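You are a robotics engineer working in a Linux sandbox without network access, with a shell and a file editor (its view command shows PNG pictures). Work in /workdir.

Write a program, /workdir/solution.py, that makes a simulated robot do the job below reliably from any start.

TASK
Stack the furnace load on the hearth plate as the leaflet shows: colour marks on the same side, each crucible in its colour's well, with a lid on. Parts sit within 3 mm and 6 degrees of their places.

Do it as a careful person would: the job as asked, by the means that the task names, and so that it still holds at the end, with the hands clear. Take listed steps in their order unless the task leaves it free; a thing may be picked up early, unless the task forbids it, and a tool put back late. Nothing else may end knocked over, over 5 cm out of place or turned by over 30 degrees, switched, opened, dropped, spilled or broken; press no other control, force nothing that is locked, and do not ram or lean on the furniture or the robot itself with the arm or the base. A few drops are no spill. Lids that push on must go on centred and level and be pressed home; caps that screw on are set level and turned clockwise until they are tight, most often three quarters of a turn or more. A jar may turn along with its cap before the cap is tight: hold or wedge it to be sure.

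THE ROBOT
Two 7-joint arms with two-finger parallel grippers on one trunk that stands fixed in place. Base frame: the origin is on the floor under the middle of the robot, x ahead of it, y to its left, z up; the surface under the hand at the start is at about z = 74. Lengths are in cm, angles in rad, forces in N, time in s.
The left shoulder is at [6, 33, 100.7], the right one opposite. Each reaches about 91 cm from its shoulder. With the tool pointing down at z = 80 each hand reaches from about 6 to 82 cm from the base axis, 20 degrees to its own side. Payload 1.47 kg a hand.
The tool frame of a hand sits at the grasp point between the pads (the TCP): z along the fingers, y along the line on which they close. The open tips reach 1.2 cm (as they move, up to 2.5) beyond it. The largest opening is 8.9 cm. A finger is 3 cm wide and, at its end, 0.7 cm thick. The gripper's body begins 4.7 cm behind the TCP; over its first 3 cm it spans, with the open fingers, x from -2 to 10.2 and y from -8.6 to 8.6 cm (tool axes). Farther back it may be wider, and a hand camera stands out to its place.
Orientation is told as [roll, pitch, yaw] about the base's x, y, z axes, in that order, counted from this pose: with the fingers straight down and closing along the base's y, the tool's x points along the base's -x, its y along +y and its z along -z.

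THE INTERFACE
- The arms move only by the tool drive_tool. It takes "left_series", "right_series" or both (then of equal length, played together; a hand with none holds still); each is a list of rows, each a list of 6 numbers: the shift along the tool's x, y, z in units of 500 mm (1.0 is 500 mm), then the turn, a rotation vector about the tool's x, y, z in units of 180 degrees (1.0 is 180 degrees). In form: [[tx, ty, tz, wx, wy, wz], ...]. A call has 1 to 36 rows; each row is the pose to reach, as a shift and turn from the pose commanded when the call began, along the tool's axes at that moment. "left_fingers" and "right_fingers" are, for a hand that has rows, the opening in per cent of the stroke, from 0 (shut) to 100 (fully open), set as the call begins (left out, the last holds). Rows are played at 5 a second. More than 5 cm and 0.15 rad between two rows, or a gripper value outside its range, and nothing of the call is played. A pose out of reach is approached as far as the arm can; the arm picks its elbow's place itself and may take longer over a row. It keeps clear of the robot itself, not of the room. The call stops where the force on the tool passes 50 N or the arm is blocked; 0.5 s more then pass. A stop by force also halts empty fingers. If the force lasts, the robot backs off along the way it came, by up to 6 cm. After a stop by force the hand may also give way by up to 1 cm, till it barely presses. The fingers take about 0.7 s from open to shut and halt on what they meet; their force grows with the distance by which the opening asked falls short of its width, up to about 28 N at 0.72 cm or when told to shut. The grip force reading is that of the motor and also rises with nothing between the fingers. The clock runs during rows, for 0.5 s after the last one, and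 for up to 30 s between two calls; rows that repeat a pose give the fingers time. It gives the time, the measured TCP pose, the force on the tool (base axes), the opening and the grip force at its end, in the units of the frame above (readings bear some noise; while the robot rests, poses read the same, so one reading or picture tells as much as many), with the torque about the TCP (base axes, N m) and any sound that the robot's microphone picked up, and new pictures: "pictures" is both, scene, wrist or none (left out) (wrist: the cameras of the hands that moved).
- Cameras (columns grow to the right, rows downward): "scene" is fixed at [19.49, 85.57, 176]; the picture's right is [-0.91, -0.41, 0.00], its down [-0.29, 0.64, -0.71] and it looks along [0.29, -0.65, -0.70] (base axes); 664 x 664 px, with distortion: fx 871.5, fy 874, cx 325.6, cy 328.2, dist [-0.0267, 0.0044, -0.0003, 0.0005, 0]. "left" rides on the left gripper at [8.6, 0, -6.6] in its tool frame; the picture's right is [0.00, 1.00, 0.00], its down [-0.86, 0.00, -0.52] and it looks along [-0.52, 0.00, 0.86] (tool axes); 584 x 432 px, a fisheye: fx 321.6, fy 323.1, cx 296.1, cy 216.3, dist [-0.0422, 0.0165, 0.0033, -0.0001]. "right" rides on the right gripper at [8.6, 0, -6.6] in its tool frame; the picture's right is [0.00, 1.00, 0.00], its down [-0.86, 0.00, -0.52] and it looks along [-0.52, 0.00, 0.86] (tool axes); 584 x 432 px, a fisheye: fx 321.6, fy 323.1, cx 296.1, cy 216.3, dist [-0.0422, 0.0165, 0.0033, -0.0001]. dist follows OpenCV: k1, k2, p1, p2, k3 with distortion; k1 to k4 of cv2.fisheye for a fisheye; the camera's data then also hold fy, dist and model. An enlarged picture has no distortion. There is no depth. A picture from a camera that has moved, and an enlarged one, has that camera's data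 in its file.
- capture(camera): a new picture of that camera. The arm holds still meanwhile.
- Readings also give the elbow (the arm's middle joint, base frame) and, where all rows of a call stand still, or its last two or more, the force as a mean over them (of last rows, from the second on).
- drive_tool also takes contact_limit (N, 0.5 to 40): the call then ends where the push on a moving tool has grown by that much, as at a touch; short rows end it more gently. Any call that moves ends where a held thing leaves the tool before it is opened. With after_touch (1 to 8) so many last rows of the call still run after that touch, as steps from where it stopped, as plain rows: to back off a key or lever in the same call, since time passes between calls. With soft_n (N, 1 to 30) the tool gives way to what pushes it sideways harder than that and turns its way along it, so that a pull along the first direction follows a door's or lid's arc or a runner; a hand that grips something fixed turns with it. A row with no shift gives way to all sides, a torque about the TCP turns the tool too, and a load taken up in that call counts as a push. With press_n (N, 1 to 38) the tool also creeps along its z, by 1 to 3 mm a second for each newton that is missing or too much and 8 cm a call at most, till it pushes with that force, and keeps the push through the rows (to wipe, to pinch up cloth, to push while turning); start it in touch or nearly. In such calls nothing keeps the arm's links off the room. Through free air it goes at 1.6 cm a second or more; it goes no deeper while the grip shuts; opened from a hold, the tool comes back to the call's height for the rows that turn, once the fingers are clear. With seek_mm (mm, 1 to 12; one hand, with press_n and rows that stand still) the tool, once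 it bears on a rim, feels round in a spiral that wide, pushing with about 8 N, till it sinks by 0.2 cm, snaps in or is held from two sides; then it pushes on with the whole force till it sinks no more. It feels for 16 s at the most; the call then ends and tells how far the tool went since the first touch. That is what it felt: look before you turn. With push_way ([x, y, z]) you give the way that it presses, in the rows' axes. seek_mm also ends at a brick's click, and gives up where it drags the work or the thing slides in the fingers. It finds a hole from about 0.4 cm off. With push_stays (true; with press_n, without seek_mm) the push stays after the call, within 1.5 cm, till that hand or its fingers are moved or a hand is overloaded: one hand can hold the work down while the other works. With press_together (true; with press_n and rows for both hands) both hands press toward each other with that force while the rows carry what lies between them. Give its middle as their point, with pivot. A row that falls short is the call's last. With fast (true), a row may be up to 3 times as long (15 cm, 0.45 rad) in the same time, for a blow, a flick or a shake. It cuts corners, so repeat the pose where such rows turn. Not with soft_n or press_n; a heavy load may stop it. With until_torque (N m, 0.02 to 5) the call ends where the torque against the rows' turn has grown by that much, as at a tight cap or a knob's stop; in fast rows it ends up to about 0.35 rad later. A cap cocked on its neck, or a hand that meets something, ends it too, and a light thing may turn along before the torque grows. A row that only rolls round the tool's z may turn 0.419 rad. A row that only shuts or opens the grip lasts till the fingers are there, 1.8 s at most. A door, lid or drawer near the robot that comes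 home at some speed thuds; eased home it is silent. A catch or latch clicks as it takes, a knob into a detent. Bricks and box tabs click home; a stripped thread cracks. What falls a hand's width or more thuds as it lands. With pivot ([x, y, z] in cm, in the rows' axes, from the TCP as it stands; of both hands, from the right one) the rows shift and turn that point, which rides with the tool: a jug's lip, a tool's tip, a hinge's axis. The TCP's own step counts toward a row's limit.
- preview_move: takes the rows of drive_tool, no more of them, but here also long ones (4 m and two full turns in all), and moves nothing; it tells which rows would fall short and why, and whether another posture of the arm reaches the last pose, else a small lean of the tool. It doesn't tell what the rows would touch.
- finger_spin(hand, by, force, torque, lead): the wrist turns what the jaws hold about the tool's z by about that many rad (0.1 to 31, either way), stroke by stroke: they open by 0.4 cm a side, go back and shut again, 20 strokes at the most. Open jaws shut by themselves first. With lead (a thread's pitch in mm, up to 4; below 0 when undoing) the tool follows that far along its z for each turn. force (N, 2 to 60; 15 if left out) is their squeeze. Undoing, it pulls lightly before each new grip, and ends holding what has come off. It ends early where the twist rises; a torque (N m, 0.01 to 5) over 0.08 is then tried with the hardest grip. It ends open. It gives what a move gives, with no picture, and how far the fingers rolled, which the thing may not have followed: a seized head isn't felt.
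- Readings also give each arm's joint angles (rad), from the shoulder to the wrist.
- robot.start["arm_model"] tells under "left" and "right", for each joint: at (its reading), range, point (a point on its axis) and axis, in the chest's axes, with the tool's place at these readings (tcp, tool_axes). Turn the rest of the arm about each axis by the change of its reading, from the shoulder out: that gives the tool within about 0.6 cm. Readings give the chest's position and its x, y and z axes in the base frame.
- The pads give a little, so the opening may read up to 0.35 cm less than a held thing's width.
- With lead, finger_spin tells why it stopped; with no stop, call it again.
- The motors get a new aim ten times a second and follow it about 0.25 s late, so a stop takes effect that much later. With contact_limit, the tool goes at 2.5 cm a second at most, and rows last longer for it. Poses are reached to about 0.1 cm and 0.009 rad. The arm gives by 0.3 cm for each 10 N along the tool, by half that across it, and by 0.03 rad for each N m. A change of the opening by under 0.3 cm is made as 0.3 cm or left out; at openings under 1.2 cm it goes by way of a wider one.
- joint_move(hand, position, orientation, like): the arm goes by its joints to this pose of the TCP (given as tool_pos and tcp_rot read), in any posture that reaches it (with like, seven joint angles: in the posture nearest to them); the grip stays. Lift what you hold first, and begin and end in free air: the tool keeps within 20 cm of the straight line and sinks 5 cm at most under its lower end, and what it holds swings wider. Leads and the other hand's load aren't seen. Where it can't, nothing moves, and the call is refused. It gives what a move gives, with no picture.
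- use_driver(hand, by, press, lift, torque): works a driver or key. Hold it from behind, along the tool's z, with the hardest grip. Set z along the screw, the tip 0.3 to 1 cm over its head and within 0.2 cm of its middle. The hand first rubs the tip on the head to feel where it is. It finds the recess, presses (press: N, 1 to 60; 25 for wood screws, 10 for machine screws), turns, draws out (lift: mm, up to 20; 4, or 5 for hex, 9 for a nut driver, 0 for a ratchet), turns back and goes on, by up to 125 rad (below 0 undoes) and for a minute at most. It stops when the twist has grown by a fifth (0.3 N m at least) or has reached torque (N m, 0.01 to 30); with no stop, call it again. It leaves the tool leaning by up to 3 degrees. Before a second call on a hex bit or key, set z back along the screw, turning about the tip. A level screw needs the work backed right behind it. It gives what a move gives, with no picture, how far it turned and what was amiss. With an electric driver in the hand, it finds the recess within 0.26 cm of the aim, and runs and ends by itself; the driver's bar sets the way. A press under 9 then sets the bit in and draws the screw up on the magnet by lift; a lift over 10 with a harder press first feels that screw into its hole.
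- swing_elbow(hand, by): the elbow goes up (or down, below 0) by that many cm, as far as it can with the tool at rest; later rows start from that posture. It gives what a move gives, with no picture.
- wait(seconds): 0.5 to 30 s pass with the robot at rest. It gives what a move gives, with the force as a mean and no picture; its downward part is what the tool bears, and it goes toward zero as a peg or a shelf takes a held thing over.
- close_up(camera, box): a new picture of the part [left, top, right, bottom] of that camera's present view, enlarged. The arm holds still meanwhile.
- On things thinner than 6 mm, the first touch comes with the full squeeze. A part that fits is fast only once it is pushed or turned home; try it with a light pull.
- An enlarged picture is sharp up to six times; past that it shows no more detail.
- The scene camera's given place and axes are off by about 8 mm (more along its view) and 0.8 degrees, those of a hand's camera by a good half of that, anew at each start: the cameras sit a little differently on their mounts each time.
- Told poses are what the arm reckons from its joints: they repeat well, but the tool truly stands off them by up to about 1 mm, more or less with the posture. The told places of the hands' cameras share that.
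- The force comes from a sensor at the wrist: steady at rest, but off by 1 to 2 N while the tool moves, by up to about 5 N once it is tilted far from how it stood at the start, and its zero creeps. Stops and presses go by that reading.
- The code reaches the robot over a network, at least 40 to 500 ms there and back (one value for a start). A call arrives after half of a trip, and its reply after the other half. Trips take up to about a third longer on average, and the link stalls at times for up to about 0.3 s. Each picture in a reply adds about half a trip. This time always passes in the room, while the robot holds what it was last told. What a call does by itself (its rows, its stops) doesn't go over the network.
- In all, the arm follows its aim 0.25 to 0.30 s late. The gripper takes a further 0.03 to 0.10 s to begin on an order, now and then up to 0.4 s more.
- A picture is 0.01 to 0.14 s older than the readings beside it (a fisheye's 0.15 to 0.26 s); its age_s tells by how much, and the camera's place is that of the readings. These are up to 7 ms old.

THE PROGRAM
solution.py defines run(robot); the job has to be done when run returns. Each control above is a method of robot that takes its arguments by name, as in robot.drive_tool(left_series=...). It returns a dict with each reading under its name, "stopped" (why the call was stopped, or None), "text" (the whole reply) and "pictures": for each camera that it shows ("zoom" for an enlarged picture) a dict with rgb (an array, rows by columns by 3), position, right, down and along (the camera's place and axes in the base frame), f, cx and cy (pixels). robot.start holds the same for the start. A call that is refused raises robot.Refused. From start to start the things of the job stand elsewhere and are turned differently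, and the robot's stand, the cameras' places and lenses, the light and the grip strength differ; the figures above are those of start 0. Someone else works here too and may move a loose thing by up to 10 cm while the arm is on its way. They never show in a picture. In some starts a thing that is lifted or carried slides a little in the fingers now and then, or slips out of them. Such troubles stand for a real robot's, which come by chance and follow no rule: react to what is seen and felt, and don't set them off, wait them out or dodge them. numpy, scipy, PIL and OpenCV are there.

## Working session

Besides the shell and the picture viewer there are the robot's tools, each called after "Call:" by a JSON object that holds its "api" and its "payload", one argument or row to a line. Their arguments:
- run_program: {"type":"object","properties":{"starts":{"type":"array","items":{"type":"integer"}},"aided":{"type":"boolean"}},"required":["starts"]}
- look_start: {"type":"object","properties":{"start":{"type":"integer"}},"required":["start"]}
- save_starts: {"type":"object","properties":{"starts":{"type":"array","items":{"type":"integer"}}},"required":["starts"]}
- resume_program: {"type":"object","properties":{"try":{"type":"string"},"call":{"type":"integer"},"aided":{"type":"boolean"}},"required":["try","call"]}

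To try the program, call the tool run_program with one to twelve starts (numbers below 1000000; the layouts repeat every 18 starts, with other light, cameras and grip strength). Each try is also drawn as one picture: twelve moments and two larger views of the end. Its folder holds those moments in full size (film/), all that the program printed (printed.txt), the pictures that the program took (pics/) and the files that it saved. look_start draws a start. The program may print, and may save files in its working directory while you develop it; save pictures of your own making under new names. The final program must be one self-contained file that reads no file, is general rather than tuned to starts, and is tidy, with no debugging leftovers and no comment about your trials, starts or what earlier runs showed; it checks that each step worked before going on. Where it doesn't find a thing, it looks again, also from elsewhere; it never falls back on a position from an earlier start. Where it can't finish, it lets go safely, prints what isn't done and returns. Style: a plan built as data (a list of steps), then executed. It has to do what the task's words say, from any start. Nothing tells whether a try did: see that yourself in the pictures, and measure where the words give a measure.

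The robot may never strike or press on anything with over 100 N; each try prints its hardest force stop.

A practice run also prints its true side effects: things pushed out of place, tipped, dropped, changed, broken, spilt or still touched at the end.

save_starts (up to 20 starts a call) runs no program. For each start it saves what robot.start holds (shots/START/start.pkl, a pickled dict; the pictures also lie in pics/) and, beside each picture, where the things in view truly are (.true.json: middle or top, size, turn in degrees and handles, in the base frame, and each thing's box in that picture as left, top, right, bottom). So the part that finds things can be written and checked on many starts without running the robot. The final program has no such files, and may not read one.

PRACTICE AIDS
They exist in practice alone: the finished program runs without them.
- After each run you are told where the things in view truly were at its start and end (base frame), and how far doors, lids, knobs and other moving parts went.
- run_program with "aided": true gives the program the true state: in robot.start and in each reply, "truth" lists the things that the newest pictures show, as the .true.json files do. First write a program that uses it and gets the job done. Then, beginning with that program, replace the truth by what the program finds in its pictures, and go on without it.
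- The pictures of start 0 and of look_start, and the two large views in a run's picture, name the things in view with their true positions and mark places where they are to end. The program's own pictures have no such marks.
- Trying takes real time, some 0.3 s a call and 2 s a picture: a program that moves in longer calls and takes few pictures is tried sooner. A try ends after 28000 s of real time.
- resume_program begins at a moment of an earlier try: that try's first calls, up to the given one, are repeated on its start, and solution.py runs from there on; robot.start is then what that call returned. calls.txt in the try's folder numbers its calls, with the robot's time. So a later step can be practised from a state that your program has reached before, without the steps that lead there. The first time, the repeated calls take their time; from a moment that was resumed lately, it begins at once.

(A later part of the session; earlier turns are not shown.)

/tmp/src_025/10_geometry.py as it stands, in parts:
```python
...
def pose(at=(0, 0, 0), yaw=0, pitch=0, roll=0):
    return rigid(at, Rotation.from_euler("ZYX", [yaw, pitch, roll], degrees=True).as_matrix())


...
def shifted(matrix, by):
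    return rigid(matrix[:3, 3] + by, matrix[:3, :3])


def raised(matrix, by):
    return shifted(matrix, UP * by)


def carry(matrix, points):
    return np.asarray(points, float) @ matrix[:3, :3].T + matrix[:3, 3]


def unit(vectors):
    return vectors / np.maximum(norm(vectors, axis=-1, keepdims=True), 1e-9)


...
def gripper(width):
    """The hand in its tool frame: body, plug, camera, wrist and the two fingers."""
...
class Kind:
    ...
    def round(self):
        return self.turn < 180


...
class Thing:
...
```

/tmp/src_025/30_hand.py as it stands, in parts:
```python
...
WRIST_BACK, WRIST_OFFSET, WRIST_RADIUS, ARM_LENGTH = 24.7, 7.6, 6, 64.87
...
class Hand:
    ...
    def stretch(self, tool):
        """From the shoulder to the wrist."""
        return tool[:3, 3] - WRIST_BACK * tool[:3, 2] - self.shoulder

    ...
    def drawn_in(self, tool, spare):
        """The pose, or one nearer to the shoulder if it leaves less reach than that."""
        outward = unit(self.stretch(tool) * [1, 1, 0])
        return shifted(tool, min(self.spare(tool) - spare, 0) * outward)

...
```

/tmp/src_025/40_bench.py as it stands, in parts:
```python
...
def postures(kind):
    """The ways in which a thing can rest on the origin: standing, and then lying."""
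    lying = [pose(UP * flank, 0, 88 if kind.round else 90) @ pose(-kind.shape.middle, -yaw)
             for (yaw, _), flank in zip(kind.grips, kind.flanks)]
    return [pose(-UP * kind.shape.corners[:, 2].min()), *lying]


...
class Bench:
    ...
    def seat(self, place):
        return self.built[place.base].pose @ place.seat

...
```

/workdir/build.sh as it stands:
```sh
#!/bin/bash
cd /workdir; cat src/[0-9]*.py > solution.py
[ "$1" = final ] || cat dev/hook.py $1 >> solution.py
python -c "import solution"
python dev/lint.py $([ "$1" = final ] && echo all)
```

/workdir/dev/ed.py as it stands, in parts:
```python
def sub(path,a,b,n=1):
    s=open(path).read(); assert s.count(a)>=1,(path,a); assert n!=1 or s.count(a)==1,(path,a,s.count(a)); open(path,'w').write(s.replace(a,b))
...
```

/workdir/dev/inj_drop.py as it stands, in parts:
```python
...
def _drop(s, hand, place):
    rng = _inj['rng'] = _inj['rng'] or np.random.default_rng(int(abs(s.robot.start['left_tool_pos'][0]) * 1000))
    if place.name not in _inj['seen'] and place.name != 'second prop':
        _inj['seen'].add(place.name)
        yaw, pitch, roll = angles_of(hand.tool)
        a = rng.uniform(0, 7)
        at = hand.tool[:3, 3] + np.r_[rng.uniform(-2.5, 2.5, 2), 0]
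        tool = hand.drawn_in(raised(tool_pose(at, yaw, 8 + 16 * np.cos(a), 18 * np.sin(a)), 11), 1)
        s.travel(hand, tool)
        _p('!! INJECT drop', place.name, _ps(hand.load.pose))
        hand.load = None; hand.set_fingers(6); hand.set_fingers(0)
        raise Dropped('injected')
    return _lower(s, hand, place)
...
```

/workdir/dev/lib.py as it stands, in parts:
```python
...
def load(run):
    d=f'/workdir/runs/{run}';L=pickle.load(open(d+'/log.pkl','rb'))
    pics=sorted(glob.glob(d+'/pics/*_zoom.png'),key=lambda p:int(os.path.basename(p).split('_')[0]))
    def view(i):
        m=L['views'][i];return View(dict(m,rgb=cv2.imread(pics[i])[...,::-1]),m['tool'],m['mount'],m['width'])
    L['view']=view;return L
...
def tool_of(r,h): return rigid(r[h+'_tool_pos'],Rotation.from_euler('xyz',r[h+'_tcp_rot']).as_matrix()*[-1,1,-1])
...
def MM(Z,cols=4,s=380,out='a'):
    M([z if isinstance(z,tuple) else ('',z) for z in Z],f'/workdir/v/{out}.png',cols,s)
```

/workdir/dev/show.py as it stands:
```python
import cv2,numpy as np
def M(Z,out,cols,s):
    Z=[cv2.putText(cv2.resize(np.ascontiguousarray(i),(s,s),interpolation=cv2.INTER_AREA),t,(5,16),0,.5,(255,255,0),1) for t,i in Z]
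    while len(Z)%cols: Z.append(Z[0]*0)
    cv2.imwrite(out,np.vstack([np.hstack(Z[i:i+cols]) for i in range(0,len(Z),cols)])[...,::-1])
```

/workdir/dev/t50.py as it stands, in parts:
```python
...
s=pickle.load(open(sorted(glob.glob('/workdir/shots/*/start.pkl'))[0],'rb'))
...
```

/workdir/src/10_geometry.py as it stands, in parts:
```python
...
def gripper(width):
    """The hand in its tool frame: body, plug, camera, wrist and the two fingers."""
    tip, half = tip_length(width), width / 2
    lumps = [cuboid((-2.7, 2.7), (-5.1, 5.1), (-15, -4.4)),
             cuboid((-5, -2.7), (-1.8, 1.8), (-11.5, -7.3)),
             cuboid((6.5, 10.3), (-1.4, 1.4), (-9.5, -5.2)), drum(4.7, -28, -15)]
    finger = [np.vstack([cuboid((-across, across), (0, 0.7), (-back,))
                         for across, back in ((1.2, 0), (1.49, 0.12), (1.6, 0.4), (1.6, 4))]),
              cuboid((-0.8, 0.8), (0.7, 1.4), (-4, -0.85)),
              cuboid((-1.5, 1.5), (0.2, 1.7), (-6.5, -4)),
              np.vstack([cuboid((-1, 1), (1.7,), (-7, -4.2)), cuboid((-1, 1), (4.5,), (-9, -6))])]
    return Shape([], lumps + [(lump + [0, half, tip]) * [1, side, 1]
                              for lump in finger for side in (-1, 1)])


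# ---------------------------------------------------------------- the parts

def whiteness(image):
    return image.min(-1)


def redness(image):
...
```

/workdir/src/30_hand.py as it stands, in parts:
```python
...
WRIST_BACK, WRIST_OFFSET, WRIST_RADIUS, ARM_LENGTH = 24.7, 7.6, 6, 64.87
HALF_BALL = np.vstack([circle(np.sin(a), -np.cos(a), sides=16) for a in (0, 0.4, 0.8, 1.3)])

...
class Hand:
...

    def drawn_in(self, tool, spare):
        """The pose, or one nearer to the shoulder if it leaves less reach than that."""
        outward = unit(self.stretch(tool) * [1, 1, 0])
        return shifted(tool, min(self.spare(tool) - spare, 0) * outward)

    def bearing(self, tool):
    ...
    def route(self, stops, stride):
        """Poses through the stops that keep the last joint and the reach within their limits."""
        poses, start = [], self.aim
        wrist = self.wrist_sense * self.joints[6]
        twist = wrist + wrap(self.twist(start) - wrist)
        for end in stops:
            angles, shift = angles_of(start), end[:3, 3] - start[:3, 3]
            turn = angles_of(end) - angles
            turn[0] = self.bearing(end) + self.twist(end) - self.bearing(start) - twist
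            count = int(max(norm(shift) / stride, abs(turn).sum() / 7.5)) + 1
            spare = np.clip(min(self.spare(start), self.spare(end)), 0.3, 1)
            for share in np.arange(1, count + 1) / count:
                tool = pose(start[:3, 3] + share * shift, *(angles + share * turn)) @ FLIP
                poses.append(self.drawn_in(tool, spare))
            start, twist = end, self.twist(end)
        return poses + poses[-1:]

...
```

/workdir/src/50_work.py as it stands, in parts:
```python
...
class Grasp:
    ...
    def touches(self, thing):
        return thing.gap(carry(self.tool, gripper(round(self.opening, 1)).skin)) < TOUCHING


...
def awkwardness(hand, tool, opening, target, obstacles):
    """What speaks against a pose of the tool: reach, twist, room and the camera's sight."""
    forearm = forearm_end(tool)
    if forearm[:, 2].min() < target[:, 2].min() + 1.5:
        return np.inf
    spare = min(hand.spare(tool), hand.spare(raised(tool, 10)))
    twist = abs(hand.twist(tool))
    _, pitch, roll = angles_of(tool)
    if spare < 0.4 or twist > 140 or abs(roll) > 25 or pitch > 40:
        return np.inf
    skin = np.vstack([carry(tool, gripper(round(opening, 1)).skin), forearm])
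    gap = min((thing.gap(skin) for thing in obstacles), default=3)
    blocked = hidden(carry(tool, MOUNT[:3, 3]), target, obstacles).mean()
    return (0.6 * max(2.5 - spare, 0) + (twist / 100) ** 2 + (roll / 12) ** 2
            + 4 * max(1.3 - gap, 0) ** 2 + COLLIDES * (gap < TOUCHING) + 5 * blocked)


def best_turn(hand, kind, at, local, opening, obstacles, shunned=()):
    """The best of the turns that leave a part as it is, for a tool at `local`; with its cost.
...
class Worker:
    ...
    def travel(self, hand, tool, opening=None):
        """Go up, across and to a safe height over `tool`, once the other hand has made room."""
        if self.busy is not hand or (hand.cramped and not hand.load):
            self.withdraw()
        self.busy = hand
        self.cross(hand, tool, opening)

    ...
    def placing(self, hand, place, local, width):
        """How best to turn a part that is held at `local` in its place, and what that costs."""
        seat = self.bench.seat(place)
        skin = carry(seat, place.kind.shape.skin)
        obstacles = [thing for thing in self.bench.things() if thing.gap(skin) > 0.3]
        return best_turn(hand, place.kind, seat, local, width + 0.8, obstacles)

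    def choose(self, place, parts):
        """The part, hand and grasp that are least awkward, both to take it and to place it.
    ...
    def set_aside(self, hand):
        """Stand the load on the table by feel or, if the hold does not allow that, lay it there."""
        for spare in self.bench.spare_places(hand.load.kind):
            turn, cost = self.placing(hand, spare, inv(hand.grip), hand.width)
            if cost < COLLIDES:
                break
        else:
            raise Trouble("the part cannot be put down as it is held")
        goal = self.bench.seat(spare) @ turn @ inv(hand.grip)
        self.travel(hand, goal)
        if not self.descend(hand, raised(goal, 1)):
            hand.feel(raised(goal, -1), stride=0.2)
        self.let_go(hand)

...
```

View /workdir/v/a.png

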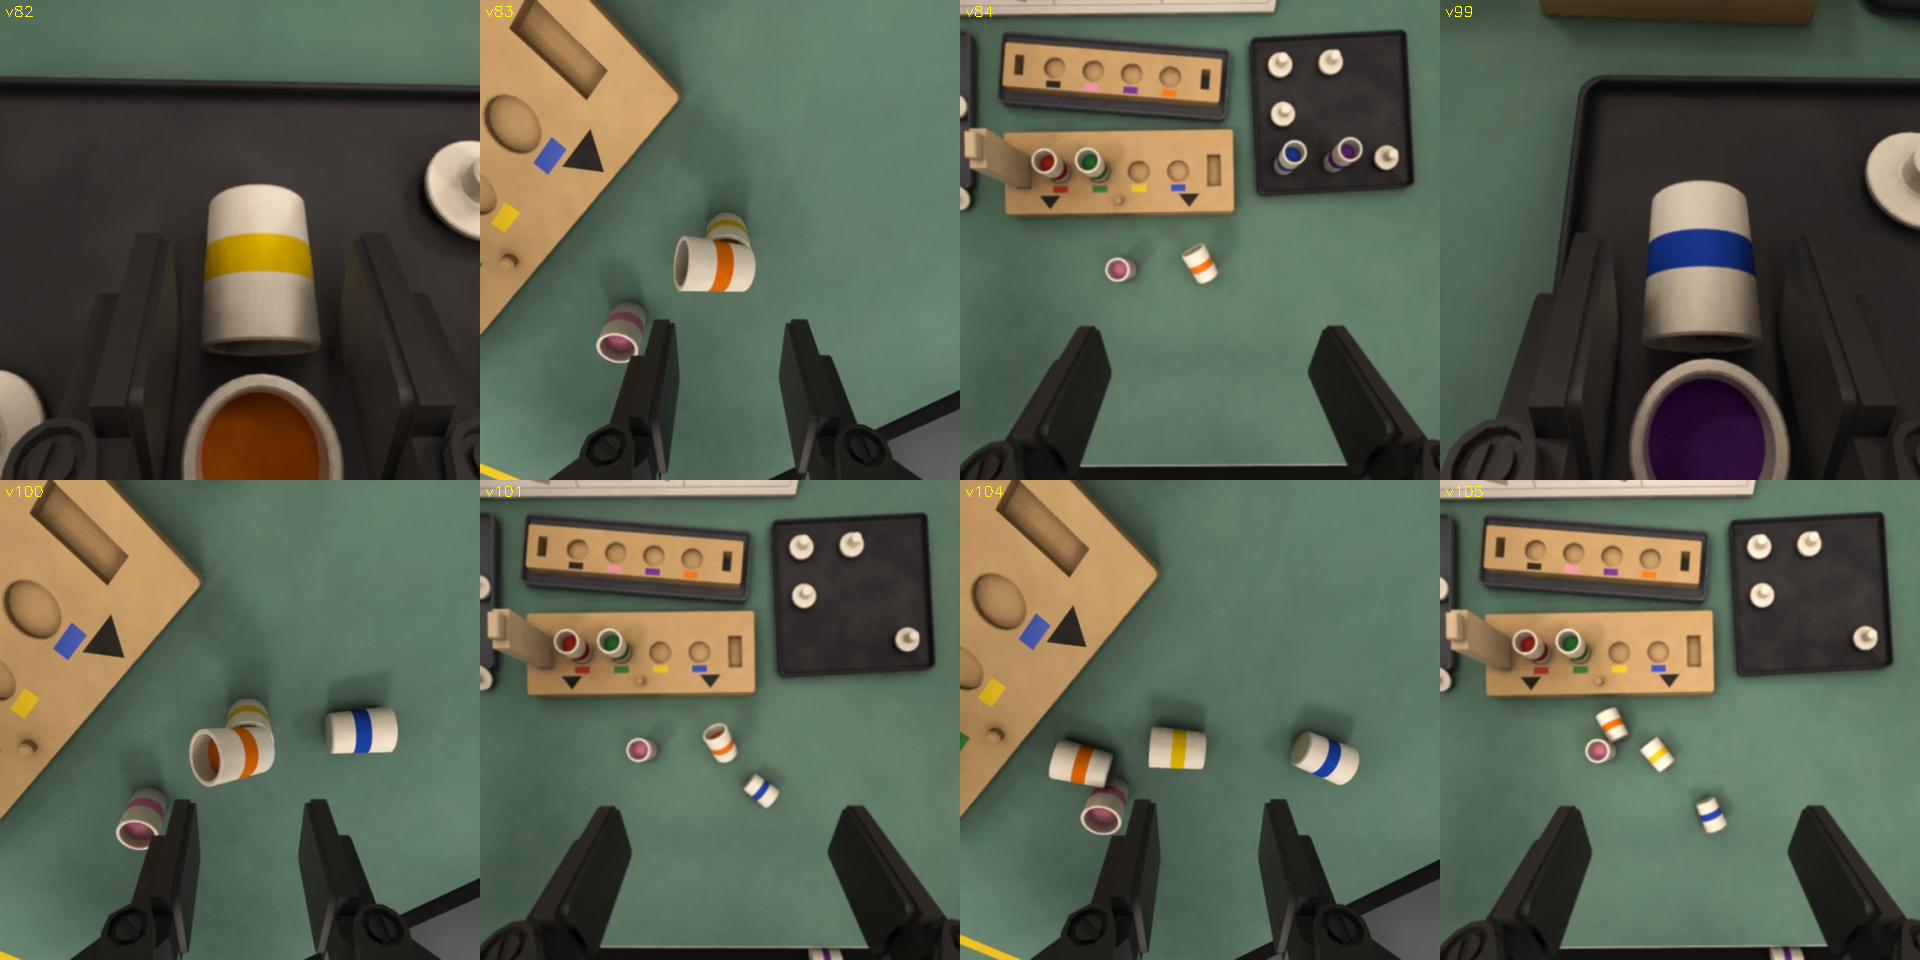

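```bash
cd /workdir && cat > /tmp/b.py <<'E'
import sys; sys.path.insert(0,'dev')
from lib import *
import collections
rows=[]
for d in sorted(glob.glob('runs/02[356]_*')):
    try: L=pickle.load(open(d+'/log.pkl','rb'))
    except Exception as e: continue
    for n,k,r in L['calls']:
        if n!='drive_tool': continue
        h='left' if 'left_series' in k else 'right'
        T=tool_of(r,h); sh=np.array([6,33 if h=='left' else -33,100.7])
        w=T[:3,3]-WRIST_BACK*T[:3,2]; s=w-sh; al=s@T[:3,2]; ac=norm(s-al*T[:3,2])
        J=np.degrees(r[h+'_joint angles'])
        rows.append((d[5:8]=='023',ARM_LENGTH-np.hypot(al,ac-WRIST_OFFSET),w[0],J[3],J[5],'body' in r['text'],norm(s)))
R=np.array(rows,float)
N=R[R[:,0]==1]
print('normal: spare pct',np.percentile(N[:,1],[50,90,99,99.9,100]),'wrist x',np.percentile(N[:,2],[0,.1,1,10]),'stretch',np.percentile(N[:,6],[0,.1,1,10]))
print(R[R[:,5]==1][:,1:])
for lo in range(24,60,2):
    m=(R[:,1]>=lo)&(R[:,1]<lo+2)
    if m.any(): print(lo,m.sum(),'elbow',R[m,3].min().round(),R[m,3].max().round(),'j6',R[m,4].min().round(),R[m,4].max().round(),'wx',R[m,2].min().round(),'body',R[m,5].sum())
E
python /tmp/b.py; cat dev/t50.py; cat dev/ed.py
```

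```text
normal: spare pct [11.099 18.964 29.829 33.153 35.317] wrist x [30.493 30.526 39.871 52.033] stretch [33.134 35.931 41.416 53.44 ]
[[ 55.495  15.716 177.101  20.512   1.     11.809]
 [ 55.487  15.733 177.101  20.512   1.     11.828]
 [ 55.487  15.733 177.101  20.512   1.     11.828]
 [ 50.295  15.129 178.476  48.128   1.     13.827]
 [ 50.3    15.119 178.476  48.128   1.     13.833]
 [ 50.302  15.119 178.476  48.128   1.     13.827]
 [ 50.302  15.119 178.476  48.128   1.     13.827]
 [ 50.302  15.119 178.476  48.128   1.     13.827]
 [ 50.302  15.119 178.476  48.128   1.     13.827]
 [ 40.192  24.732 153.782  41.826   1.     25.026]
 [ 48.694  26.328 175.497 -34.377   1.     21.529]
 [ 49.016  25.884 176.127 -37.586   1.     20.962]
 [ 49.03   25.824 176.185 -38.274   1.     20.884]
 [ 49.03   25.824 176.185 -38.274   1.     20.884]
 [ 49.03   25.824 176.127 -38.274   1.     20.884]]
24 139 elbow 115.0 130.0 j6 -42.0 78.0 wx 22.0 body 0.0
26 65 elbow 124.0 134.0 j6 -58.0 69.0 wx 32.0 body 0.0
28 51 elbow 126.0 138.0 j6 -76.0 39.0 wx 30.0 body 0.0
30 77 elbow 124.0 142.0 j6 -73.0 34.0 wx 31.0 body 0.0
32 30 elbow 129.0 146.0 j6 -70.0 47.0 wx 28.0 body 0.0
34 25 elbow 144.0 150.0 j6 -73.0 45.0 wx 28.0 body 0.0
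36 7 elbow 145.0 154.0 j6 -66.0 37.0 wx 28.0 body 0.0
38 10 elbow 142.0 158.0 j6 -58.0 29.0 wx 28.0 body 0.0
40 3 elbow 154.0 154.0 j6 41.0 42.0 wx 25.0 body 1.0
42 1 elbow 157.0 157.0 j6 41.0 41.0 wx 25.0 body 0.0
44 2 elbow 154.0 159.0 j6 23.0 40.0 wx 25.0 body 0.0
48 10 elbow 170.0 178.0 j6 -38.0 55.0 wx 15.0 body 5.0
50 10 elbow 174.0 178.0 j6 -16.0 48.0 wx 15.0 body 6.0
54 3 elbow 177.0 177.0 j6 21.0 21.0 wx 16.0 body 3.0
import sys; sys.path.insert(0,'dev')
from lib import *
from types import SimpleNamespace as NS
s=pickle.load(open(sorted(glob.glob('/workdir/shots/*/start.pkl'))[0],'rb'))
w=Worker(NS(start=s))
plan=make_plan(); places={p.arguments[0].name:p.arguments[0] for p in plan if p.action=='put'}
for px,yaw0 in((57,-90),(63,-88),(57,80)):
  b=w.bench=Bench(); b.table=74.2; b.built['plate']=Thing(PLATE,pose((px,-3,76.2),yaw0))
  for n in list(places)[:13]: b.built[n]=Thing(places[n].kind,b.seat(places[n]),places[n].colour)
  b.loose=[Thing(LEAFLET,pose((px+27,-3,87.5),-90,0,60))]
  for kind,pl in((CRUCIBLE,places['pink crucible']),(PROP,places['first prop'])):
    if kind is PROP: b.built={'plate':b.built['plate']}
    for xy in((px+12,25),(px,18),(px+10,-35),(px-12,-3)):
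      out=[]
      for yaw in range(0,360,30):
        t=Thing(kind,shifted(pose((0,0,74.3+kind.flank),yaw,88 if kind.round else 90)@pose(-kind.shape.middle),(*xy,0)),pl.colour)
        b.loose=b.loose[:1]+[t]
        try: out.append(round(w.choose(pl).cost))
        except Trouble: out.append('X')
      print(px,kind.name,xy,out,flush=True)
def sub(path,a,b,n=1):
    s=open(path).read(); assert s.count(a)>=1,(path,a); assert n!=1 or s.count(a)==1,(path,a,s.count(a)); open(path,'w').write(s.replace(a,b))
def between(path,a,b,new):
    s=open(path).read(); i=s.index(a); j=s.index(b,i); open(path,'w').write(s[:i]+new+s[j:])
G,V,H,B,W=['/workdir/src/'+n for n in('10_geometry.py','20_vision.py','30_hand.py','40_bench.py','50_work.py')]
```

```bash
cd /workdir && cat > /tmp/e.py <<'E'
import sys; sys.path.insert(0,'dev')
from ed import *
sub(G,'''                              for lump in finger for side in (-1, 1)])
''','''                              for lump in finger for side in (-1, 1)])


@lru_cache(maxsize=None)
def sweep(width):
    """Points on the hand and between its fingers, where nothing but the part may be."""
    skin = gripper(width).skin
    return np.vstack([skin, skin[skin[:, 2] > -3] * [1, 0, 1]])
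''')
sub(H,'''HALF_BALL =''','''FOLDED = 36     # with more reach than this to spare, the arm comes too near the body
HALF_BALL =''')
sub(H,'''    def drawn_in(self, tool, spare):
        """The pose, or one nearer to the shoulder if it leaves less reach than that."""
        outward = unit(self.stretch(tool) * [1, 1, 0])
        return shifted(tool, min(self.spare(tool) - spare, 0) * outward)
''','''    def eased(self, tool, least):
        """The pose, shifted if it leaves less reach than that or folds the arm too far."""
        spare, outward = self.spare(tool), unit(self.stretch(tool) * [1, 1, 0])
        return shifted(tool, (spare - np.clip(spare, least, FOLDED + 2)) * outward)
''')
sub(H,'self.drawn_in(','self.eased(')
sub(W,'hand.drawn_in(','hand.eased(')
sub('dev/inj_drop.py','hand.drawn_in(','hand.eased(')
sub(W,'carry(self.tool, gripper(round(self.opening, 1)).skin)','carry(self.tool, sweep(round(self.opening, 1)))')
sub(W,'''    spare = min(hand.spare(tool), hand.spare(raised(tool, 10)))
''','''    least, most = sorted((hand.spare(tool), hand.spare(raised(tool, 10))))
    if least < 0.4 or most > FOLDED or hand.stretch(tool)[0] < 21:
        return np.inf
''')
sub(W,'if spare < 0.4 or twist > 140','if twist > 140')
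sub(W,'carry(tool, gripper(round(opening, 1)).skin), forearm','carry(tool, sweep(round(opening, 1))), forearm')
sub(W,'''    return (0.6 * max(2.5 - spare, 0) + (twist / 100) ** 2 + (roll / 12) ** 2
''','''    return (max(0.6 * (2.5 - least), 0.3 * (most - 28), 0) + (twist / 100) ** 2 + (roll / 12) ** 2
''')
sub(W,'''        return best_turn(hand, place.kind, seat, local, width + 0.8, obstacles)''','''        return best_turn(hand, place.kind, seat, local, width + 0.8, obstacles, self.shunned)''')
sub(W,'''        goal = self.bench.seat(spare) @ turn @ inv(hand.grip)
        self.travel(hand, goal)
''','''        goal = self.bench.seat(spare) @ turn @ inv(hand.grip)
        self.shunned.append(goal)
        self.travel(hand, goal)
''')
sub('dev/t50.py','w.choose(pl)','w.choose(pl,[t])')
sub('dev/t50.py','t=Thing(kind,shifted(pose((0,0,74.3+kind.flank),yaw,88 if kind.round else 90)@pose(-kind.shape.middle),(*xy,0)),pl.colour)','t=Thing(kind,pose((*xy,74.3),yaw)@postures(kind)[-1],pl.colour)')
E
python /tmp/e.py; grep -l drawn_in dev/inj*.py; sed -i 's/drawn_in/eased/g' dev/inj*.py; ./build.sh; time timeout 560 python dev/t50.py
```

```text
57 crucible (69, 25) [42, 42, 24, 23, 22, 22, 22, 22, 24, 24, 25, 42]
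57 crucible (57, 18) [22, 22, 22, 22, 23, 22, 22, 27, 43, 42, 42, 25]
57 crucible (67, -35) [44, 26, 24, 24, 25, 23, 23, 23, 23, 23, 24, 44]
57 crucible (45, -3) [42, 42, 22, 22, 22, 23, 24, 23, 22, 22, 23, 42]
57 prop (69, 25) [41, 41, 24, 22, 22, 22, 22, 22, 24, 23, 42, 42]
57 prop (57, 18) [22, 22, 22, 21, 22, 22, 21, 23, 25, 27, 24, 22]
57 prop (67, -35) [45, 45, 25, 24, 26, 24, 24, 23, 23, 24, 25, 44]
57 prop (45, -3) [27, 25, 26, 23, 23, 24, 23, 22, 22, 21, 24, 25]
63 crucible (75, 25) [42, 42, 25, 23, 22, 22, 22, 22, 24, 25, 43, 42]
63 crucible (63, 18) [42, 22, 22, 22, 22, 23, 22, 26, 30, 43, 43, 42]
63 crucible (73, -35) [44, 44, 25, 24, 24, 23, 23, 23, 23, 23, 26, 44]
63 crucible (51, -3) [41, 42, 23, 22, 22, 22, 22, 22, 22, 21, 23, 41]
63 prop (75, 25) [41, 42, 42, 22, 22, 22, 22, 22, 23, 43, 42, 42]
63 prop (63, 18) [41, 22, 21, 21, 21, 23, 21, 23, 25, 27, 24, 41]
63 prop (73, -35) [44, 45, 45, 24, 25, 24, 23, 23, 24, 24, 45, 44]
63 prop (51, -3) [27, 26, 25, 22, 22, 22, 23, 22, 22, 21, 25, 25]
57 crucible (69, 25) [44, 44, 23, 23, 23, 22, 23, 22, 24, 23, 25, 44]
57 crucible (57, 18) [22, 22, 22, 22, 23, 23, 22, 23, 29, 44, 44, 24]
57 crucible (67, -35) [42, 26, 23, 23, 24, 23, 23, 22, 23, 23, 23, 42]
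57 crucible (45, -3) [42, 43, 22, 22, 22, 23, 23, 22, 22, 22, 27, 42]
57 prop (69, 25) [44, 44, 24, 24, 23, 23, 23, 23, 25, 24, 45, 44]
57 prop (57, 18) [23, 23, 23, 23, 24, 23, 23, 24, 24, 28, 26, 23]
57 prop (67, -35) [42, 42, 25, 23, 25, 22, 23, 22, 22, 22, 25, 42]
57 prop (45, -3) [27, 25, 23, 22, 22, 24, 23, 23, 22, 22, 25, 26]
real	1m10.:00s
user	1m11.128s
sys	0m0.061s
```

```bash
cd /workdir && ./build.sh dev/inj_drop.py && rm -rf /tmp/src_027 && cp -r src /tmp/src_027
```

```text
(no output)
```

Call:
{"api": "run_program", "payload": {
  "starts": [9,16,3,5]
}}

```text
start 9: the program ran to its end; ended at 1365 s after 408 calls; force stops 0; side effects: none; picture: runs/027_start9/film.png
truly, at the start (base frame, cm): hearth plate middle [58.1, -13.4, 75.5], turned -98.0 degrees; kiln shelf middle [71.5, -13.0, 75.1], turned -90.0 degrees; kiln prop middle [71.3, 20.4, 78.4], turned -89.0 degrees; kiln prop middle [70.8, -46.9, 78.4], turned -90.0 degrees; firing ring middle [65.4, 26.5, 75.0], turned -89.0 degrees; red powder crucible middle [71.8, 15.8, 76.4], turned 61.0 degrees; crucible lid middle [53.8, 21.0, 75.1], turned -117.0 degrees; green powder crucible middle [64.9, 7.8, 76.4], turned -121.0 degrees; crucible lid middle [65.5, 18.5, 75.5], turned 9.0 degrees; yellow powder crucible middle [65.0, -46.9, 76.4], turned -90.0 degrees; crucible lid middle [53.8, 10.1, 75.1], turned 93.0 degrees; blue powder crucible middle [58.8, -34.1, 76.4], turned -90.0 degrees; crucible lid middle [73.8, 6.0, 75.5], turned -33.0 degrees; black powder crucible middle [59.5, 7.4, 76.4], turned -89.0 degrees; crucible lid middle [58.8, -46.9, 75.5], turned -90.0 degrees; pink powder crucible middle [60.8, 15.0, 76.4], turned 119.0 degrees
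truly, at the end (base frame, cm): hearth plate middle [58.1, -13.5, 75.5], turned -98.0 degrees; kiln shelf middle [71.5, -13.0, 75.1], turned -90.0 degrees; kiln prop middle [47.5, -18.5, 75.0], turned -54.0 degrees; kiln prop middle [59.8, -2.0, 79.2], turned -98.0 degrees; firing ring middle [65.4, 26.5, 75.0], turned -89.0 degrees; red powder crucible middle [59.2, -6.4, 77.5], turned -126.0 degrees; crucible lid middle [53.8, 21.0, 75.1], turned -117.0 degrees; green powder crucible middle [58.5, -11.1, 77.5], turned -169.0 degrees; crucible lid middle [65.5, 18.5, 75.5], turned 9.0 degrees; yellow powder crucible middle [57.8, -15.8, 77.5], turned 131.0 degrees; crucible lid middle [53.8, 10.1, 75.1], turned 93.0 degrees; blue powder crucible middle [57.1, -20.5, 77.5], turned -15.0 degrees; crucible lid middle [73.8, 6.0, 75.5], turned -33.0 degrees; black powder crucible middle [59.5, 7.4, 76.4], turned -89.0 degrees; crucible lid middle [58.9, -46.9, 75.5], turned -90.0 degrees; pink powder crucible middle [60.8, 15.0, 76.4], turned 119.0 degrees
LOST second prop no part was found for the second prop

start 16: the program ran to its end; ended at 1118 s after 330 calls; force stops 0; side effects: none; picture: runs/027_start16/film.png
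truly, at the start (base frame, cm): hearth plate middle [56.7, -4.6, 75.5], turned -89.0 degrees; kiln shelf middle [69.3, -3.6, 75.1], turned -94.0 degrees; kiln prop middle [73.5, 30.4, 78.4], turned 0.0 degrees; kiln prop middle [70.9, -37.4, 78.4], turned -87.0 degrees; firing ring middle [65.0, 36.9, 75.0], turned -90.0 degrees; red powder crucible middle [73.3, 24.1, 76.4], turned 128.0 degrees; crucible lid middle [58.8, 24.3, 75.5], turned -90.0 degrees; green powder crucible middle [58.8, 30.7, 76.4], turned -90.0 degrees; crucible lid middle [65.2, 16.2, 75.6], turned 71.0 degrees; yellow powder crucible middle [65.1, -37.7, 76.4], turned -87.0 degrees; crucible lid middle [53.8, 16.2, 75.3], turned -67.0 degrees; blue powder crucible middle [58.2, -25.3, 76.4], turned -87.0 degrees; crucible lid middle [73.5, 18.5, 75.6], turned 129.0 degrees; black powder crucible middle [53.2, 28.2, 76.0], turned -179.0 degrees; crucible lid middle [58.9, -38.1, 75.5], turned -87.0 degrees; pink powder crucible middle [63.5, 29.0, 76.4], turned 1.0 degrees
truly, at the end (base frame, cm): hearth plate middle [56.7, -4.6, 75.5], turned -89.0 degrees; kiln shelf middle [69.3, -3.6, 75.1], turned -94.0 degrees; kiln prop middle [57.0, -16.1, 79.2], turned -89.0 degrees; kiln prop middle [56.5, 7.0, 79.2], turned -89.0 degrees; firing ring middle [62.9, 37.2, 75.0], turned -93.0 degrees; red powder crucible middle [56.7, 2.6, 77.5], turned -92.0 degrees; crucible lid middle [58.5, 24.3, 75.5], turned -90.0 degrees; green powder crucible middle [65.9, 38.3, 76.4], turned 41.0 degrees; crucible lid middle [64.6, 16.2, 75.6], turned 74.0 degrees; yellow powder crucible middle [56.8, -6.9, 77.5], turned -47.0 degrees; crucible lid middle [53.1, 16.2, 75.1], turned -67.0 degrees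; blue powder crucible middle [56.9, -11.7, 77.5], turned -27.0 degrees; crucible lid middle [71.1, 17.0, 75.5], turned 170.0 degrees; black powder crucible middle [52.9, 28.2, 76.0], turned -178.0 degrees; crucible lid middle [58.9, -38.1, 75.5], turned -87.0 degrees; pink powder crucible middle [62.7, 28.6, 76.4], turned 0.0 degrees
LOST green crucible no part was found for the green crucible

start 3: the program ran to its end; ended at 744 s after 313 calls; force stops 0; side effects: none; picture: runs/027_start3/film.png
truly, at the start (base frame, cm): hearth plate middle [56.5, -2.0, 75.5], turned 71.0 degrees; kiln shelf middle [71.5, -3.0, 75.1], turned -90.0 degrees; kiln prop middle [70.8, 30.7, 78.4], turned -90.0 degrees; kiln prop middle [68.7, -35.8, 78.4], turned -90.0 degrees; firing ring middle [65.0, 36.9, 75.0], turned -90.0 degrees; red powder crucible middle [57.9, 17.9, 76.4], turned -161.0 degrees; crucible lid middle [58.8, 24.3, 75.5], turned -90.0 degrees; green powder crucible middle [58.8, 30.7, 76.4], turned -90.0 degrees; crucible lid middle [53.2, 23.7, 75.1], turned 23.0 degrees; yellow powder crucible middle [62.9, -35.8, 76.4], turned -90.0 degrees; crucible lid middle [71.2, 24.3, 75.5], turned -90.0 degrees; blue powder crucible middle [56.7, -23.0, 76.4], turned -90.0 degrees; crucible lid middle [71.2, 17.9, 75.5], turned -90.0 degrees; black powder crucible middle [64.7, 16.3, 76.4], turned -114.0 degrees; crucible lid middle [56.7, -35.8, 75.5], turned -90.0 degrees; pink powder crucible middle [65.0, 30.7, 76.4], turned -90.0 degrees
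truly, at the end (base frame, cm): hearth plate middle [56.5, -2.0, 75.5], turned 71.0 degrees; kiln shelf middle [71.5, -3.0, 75.1], turned -90.0 degrees; kiln prop middle [52.8, -13.0, 79.2], turned -109.0 degrees; kiln prop middle [60.2, 9.0, 79.2], turned -109.0 degrees; firing ring middle [65.0, 36.9, 75.0], turned -90.0 degrees; red powder crucible middle [54.2, -8.8, 77.5], turned -39.0 degrees; crucible lid middle [58.8, 24.3, 75.5], turned -90.0 degrees; green powder crucible middle [55.8, -4.3, 77.5], turned -172.0 degrees; crucible lid middle [53.2, 23.7, 75.1], turned 23.0 degrees; yellow powder crucible middle [57.3, 0.3, 77.5], turned 54.0 degrees; crucible lid middle [71.2, 24.3, 75.5], turned -90.0 degrees; blue powder crucible middle [58.9, 4.9, 77.5], turned -48.0 degrees; crucible lid middle [71.2, 17.9, 75.5], turned -90.0 degrees; black powder crucible middle [64.7, 16.3, 76.4], turned -114.0 degrees; crucible lid middle [56.7, -35.8, 75.5], turned -90.0 degrees; pink powder crucible middle [65.0, 30.7, 76.4], turned -90.0 degrees

start 5: the program ran to its end; ended at 1040 s after 382 calls; force stops 0; side effects: none; picture: runs/027_start5/film.png
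truly, at the start (base frame, cm): hearth plate middle [57.4, 6.5, 75.5], turned -94.0 degrees; kiln shelf middle [70.1, 7.2, 75.1], turned -90.0 degrees; kiln prop middle [70.4, 40.2, 78.4], turned -89.0 degrees; kiln prop middle [70.8, -26.9, 78.4], turned -90.0 degrees; firing ring middle [64.5, 46.3, 75.0], turned -89.0 degrees; red powder crucible middle [71.2, 33.2, 76.4], turned 132.0 degrees; crucible lid middle [57.1, 32.9, 75.5], turned -172.0 degrees; green powder crucible middle [53.6, 25.6, 76.0], turned -122.0 degrees; crucible lid middle [64.9, 27.3, 75.5], turned -89.0 degrees; yellow powder crucible middle [65.0, -26.9, 76.4], turned -90.0 degrees; crucible lid middle [62.2, 39.1, 75.5], turned 149.0 degrees; blue powder crucible middle [58.8, -14.1, 76.4], turned -90.0 degrees; crucible lid middle [71.7, 26.8, 75.5], turned 78.0 degrees; black powder crucible middle [64.1, 33.4, 76.4], turned -72.0 degrees; crucible lid middle [58.8, -26.9, 75.5], turned -90.0 degrees; pink powder crucible middle [56.6, 40.1, 76.4], turned -122.0 degrees
truly, at the end (base frame, cm): hearth plate middle [57.4, 6.5, 75.5], turned -94.0 degrees; kiln shelf middle [70.1, 7.2, 75.1], turned -90.0 degrees; kiln prop middle [56.6, -5.1, 79.2], turned -94.0 degrees; kiln prop middle [58.2, 18.1, 79.2], turned -93.0 degrees; firing ring middle [64.3, 46.4, 75.0], turned -90.0 degrees; red powder crucible middle [57.9, 13.6, 77.5], turned -85.0 degrees; crucible lid middle [45.4, 7.2, 75.1], turned 132.0 degrees; green powder crucible middle [51.7, 33.8, 75.5], turned -128.0 degrees; crucible lid middle [64.2, 27.4, 75.5], turned -90.0 degrees; yellow powder crucible middle [57.3, 4.1, 77.5], turned 7.0 degrees; crucible lid middle [61.7, 39.3, 75.5], turned 147.0 degrees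; blue powder crucible middle [57.0, -0.7, 77.5], turned -138.0 degrees; crucible lid middle [72.3, 28.1, 75.5], turned 76.0 degrees; black powder crucible middle [63.5, 33.5, 76.4], turned -74.0 degrees; crucible lid middle [58.8, -26.8, 75.5], turned -90.0 degrees; pink powder crucible middle [56.2, 40.6, 76.4], turned -123.0 degrees
LOST green crucible the part slipped out of the fingers
```

```bash
cd /workdir && F='measure|grip|SITS|sight_base|SHORT|contact_limit|_fingers|unwind|  ->|plate \['; echo 9; grep -vE "$F" runs/027_start9/out.txt | cut -c1-190 | sed -n '/INJECT drop first prop/,/STEP red/p' | head -50; echo 16;  grep -vE "$F" runs/027_start16/out.txt | cut -c1-190 | sed -n '/INJECT drop green/,/STEP yellow/p' | head -40; echo 5;  grep -vE "$F" runs/027_start5/out.txt | cut -c1-190 | sed -n '/INJECT drop green/,/STEP yellow/p' | head -70
```

```text
9
 138.1 !! INJECT drop first prop [75.11 21.94 86.08|92.4 -2.7 -23.6]
 143.5   v16 refresh gone new prop(74.1,24.0,t91)
 143.5 !! put injected
 143.5 == SURVEY
 175.6 == STEP first prop
 175.6   grasp right True [71.11 -46.83 74.26|91.3 -0.0 0.0] tool [1. 0. 0.] w 1.6 cost 3.3
 207.3 == STEP second prop
 207.3   grasp left False [74.14 23.99 75.71|37.8 79.8 -94.9] tool [127.  30. -12.] w 3.8 cost 27.8
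 228.9 !! set aside
 251.1   grasp right True [46.32 -11.75 74.41|-97.7 0.1 0.2] tool [-8. -0.  0.] w 1.6 cost 1.3
 276.6   v27 refresh gone new prop(51.7,-18.7,t102)
 276.6 !! put the part slipped out of the fingers
 276.6 == SURVEY
 298.9 == STEP second prop
 298.9   grasp right False [51.67 -18.73 77.48|41.4 -1.6 -102.3] tool [132.  -8.  -2.] w 1.6 cost 43.9
 305.8   v30 refresh gone prop(51.7,-18.7,t102) new
 316.5   v31 refresh gone new prop(47.1,-13.7,t83)
 316.5   grasp right False [47.12 -13.65 76.06|-138.4 2.0 -82.5] tool [134. -52.  -3.] w 1.6 cost 104.3
 348.2   v32 refresh gone prop(47.1,-13.7,t83) new
 358.9   v33 refresh gone new prop(46.6,-13.1,t90)
 358.9   grasp left False [46.64 -13.13 76.46|-139.3 -0.0 -90.0] tool [-49. -20.  -0.] w 1.6 cost 44.8
 385.7   v34 refresh gone prop(46.6,-13.1,t90) new
 398.8   v35 refresh gone new prop(51.4,-18.5,t90)
 398.8   grasp left False [51.37 -18.49 76.06|41.4 -0.0 -90.0] tool [-49. -60.   0.] w 1.6 cost 21.1
 428.3   grasp left False [46.72 -13.25 76.46|-138.9 0.0 -90.0] tool [-49. -20.   0.] w 1.6 cost 45.8
 439.9   v37 refresh gone prop(46.7,-13.2,t90) new
 452.6   v38 refresh gone new prop(46.9,-13.4,t81)
 452.6   grasp right False [46.95 -13.42 77.70|-137.3 3.6 -80.7] tool [137. -51.  -6.] w 1.6 cost 23.6
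 488.5   v39 refresh gone prop(46.9,-13.4,t81) new
 636.2   v44 refresh gone lid(74.0,5.9,t0) new lid(73.7,6.5,t0)
 711.0 !! LOST second prop
 711.0 == STEP red crucible
16
 491.9 !! INJECT drop green crucible [64.67 31.29 85.90|-1.6 -6.9 -21.4]
 498.4   v49 refresh gone new lid(66.2,38.8,t26)
 498.4 !! put injected
 498.4 == SURVEY
 536.2 == STEP green crucible
 605.1   v54 refresh gone lid(66.2,38.8,t26) new lid(66.5,39.2,t26)
 748.0 !! LOST green crucible
 748.0 == STEP yellow crucible
5
 455.8 !! INJECT drop green crucible [53.12 24.61 85.46|-2.4 -6.8 15.9]
 461.5   v47 refresh gone new lid(53.3,31.9,t23)
 461.5 !! put injected
 461.5 == SURVEY
 503.2 == STEP green crucible
 507.1   v50 refresh gone new green(53.1,33.5,t84)
 507.1   grasp left False [53.13 33.55 76.80|-105.3 83.1 -26.5] tool [-72.  23.  13.] w 2.7 cost 107.0
 541.9   grasp right False [52.81 34.86 75.52|-127.3 86.0 -48.2] tool [ 96. -57.   5.] w 2.7 cost 105.8
 557.6   grasp left True [57.07 33.10 74.46|-0.2 0.0 -0.0] tool [15.  0. -0.] w 1.2 cost 3.2
 577.5 !! set aside
 591.8   grasp right False [52.81 34.86 75.52|-127.3 86.0 -48.2] tool [ 96. -57.   5.] w 2.7 cost 105.5
 604.0   grasp left True [53.34 31.91 74.51|0.7 -1.4 -22.9] tool [ 58.  19. -13.] w 1.2 cost 100.3
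 613.0 !! put the fingers met something on the way down
 613.0 == STEP green crucible
 613.0   grasp left False [52.81 34.86 75.52|-127.3 86.0 -48.2] tool [-72.  27.  13.] w 2.7 cost 108.2
 626.4   grasp left True [53.34 31.91 74.51|0.7 -1.4 -22.9] tool [ 58.  19. -13.] w 1.2 cost 100.2
 636.3 !! put the fingers met something on the way down
 636.3 == STEP green crucible
 636.3   grasp right False [52.80 34.87 75.50|-127.4 86.0 -48.2] tool [ 96. -57.   5.] w 2.7 cost 112.3
 649.8   grasp left True [53.34 31.91 74.51|0.7 -1.4 -22.9] tool [ 58.  19. -13.] w 1.2 cost 100.2
 659.2 !! put the fingers met something on the way down
 659.2 == STEP green crucible
 659.2   grasp left False [52.80 34.87 75.50|-127.4 86.0 -48.2] tool [-73.  27.  13.] w 2.7 cost 115.3
 674.1   grasp left True [53.34 31.91 74.51|0.7 -1.4 -22.9] tool [ 58.  19. -13.] w 1.2 cost 100.5
 684.4 !! put the fingers met something on the way down
 684.4 == STEP green crucible
 684.4   grasp left False [52.82 34.87 75.51|-127.4 86.0 -48.2] tool [-89.  26. -20.] w 2.7 cost 119.1
 688.6   grasp left True [53.34 31.91 74.51|0.7 -1.4 -22.9] tool [-39. -27. -17.] w 1.2 cost 100.8
 706.6 !! set aside
 708.3 !! set_aside the part slipped out of the fingers
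 714.4   v60 refresh gone lid(53.3,31.9,t23) new green(50.1,34.9,t92)
 714.4 !! put the part slipped out of the fingers
 714.4 !! LOST green crucible
 714.4 == SURVEY
 744.7 == STEP yellow crucible
```

```bash
cd /workdir && cat > /tmp/a.py <<'E'
import sys; sys.path.insert(0,'dev')
from lib import *
L=load('027_start9')
Z=[]
for i in (24,25,26,27,30,31,32,33,35,36,38,39):
    v=L['view'](i); Z.append((f'v{i}',v.image.clip(0,255).astype(np.uint8)))
MM(Z,4,420)
E
python /tmp/a.py; sed -n '/228.9 !! set aside/,/276.6 == SURVEY/p' runs/027_start9/out.txt | cut -c1-200
```

```text
 228.9 !! set aside
 246.5   c92 left {'contact_limit': 4} [46.51, -9.45, 81.48] w 3.81 F [-0.2, 0.2, -1.3]  
 248.5   c93 left {'contact_limit': 4} [46.6, -9.52, 80.65] w 3.81 F [0.1, 0.2, -0.1] TOUCH 
 249.9   c94 left {'left_fingers': 51.79775280898877} [46.57, -9.48, 80.63] w 4.64 F [-0.3, 0.0, -0.5]  
 251.1   grasp right True [46.32 -11.75 74.41|-97.7 0.1 0.2] tool [-8. -0.  0.] w 1.6 cost 1.3
 259.0   unwind left [-159.  -21.  120.  100.   19.   70.  -14.]
 262.3    -> [-32.  12.   2. 100.  -0.  68.   0.] [52.04 60.07 98.08|30.2 -0.2 -0.0]
 270.4   c103 right {'contact_limit': 4} [46.27, -12.03, 81.75] w 2.72 F [-0.5, 0.2, 0.6]  
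 270.4     v26 measure prop [46.26 -12.09 74.22|-97.2 0.0 -0.0] d [-0.28 -0.05 -0.34] tool [-0.03  0.07  7.53] s0.98 sh1.00
 270.4     v26 measure prop [46.24 -12.09 74.19|-97.2 0.0 0.0] d [ 0.01 -0.09  0.04] tool [-0.05  0.07  7.56] s0.98 sh1.00
 271.8   c105 right {'contact_limit': 4} [46.28, -12.11, 81.08] w 2.72 F [-0.7, 0.1, 0.6]  
 273.1   c106 right {'right_fingers': 0.0} [46.27, -12.12, 81.07] w 1.6 F [-0.6, -0.1, 0.7]  
 274.5   c107 right {} [46.23, -12.13, 91.52] w 0.0 F [-0.7, 0.1, 0.4] stopped in row 5 (right hand): the held thing left the tool; the commanded pose is now the measured one 
 276.6   v27 refresh gone new prop(51.7,-18.7,t102)
 276.6 !! put the part slipped out of the fingers
 276.6 == SURVEY
```

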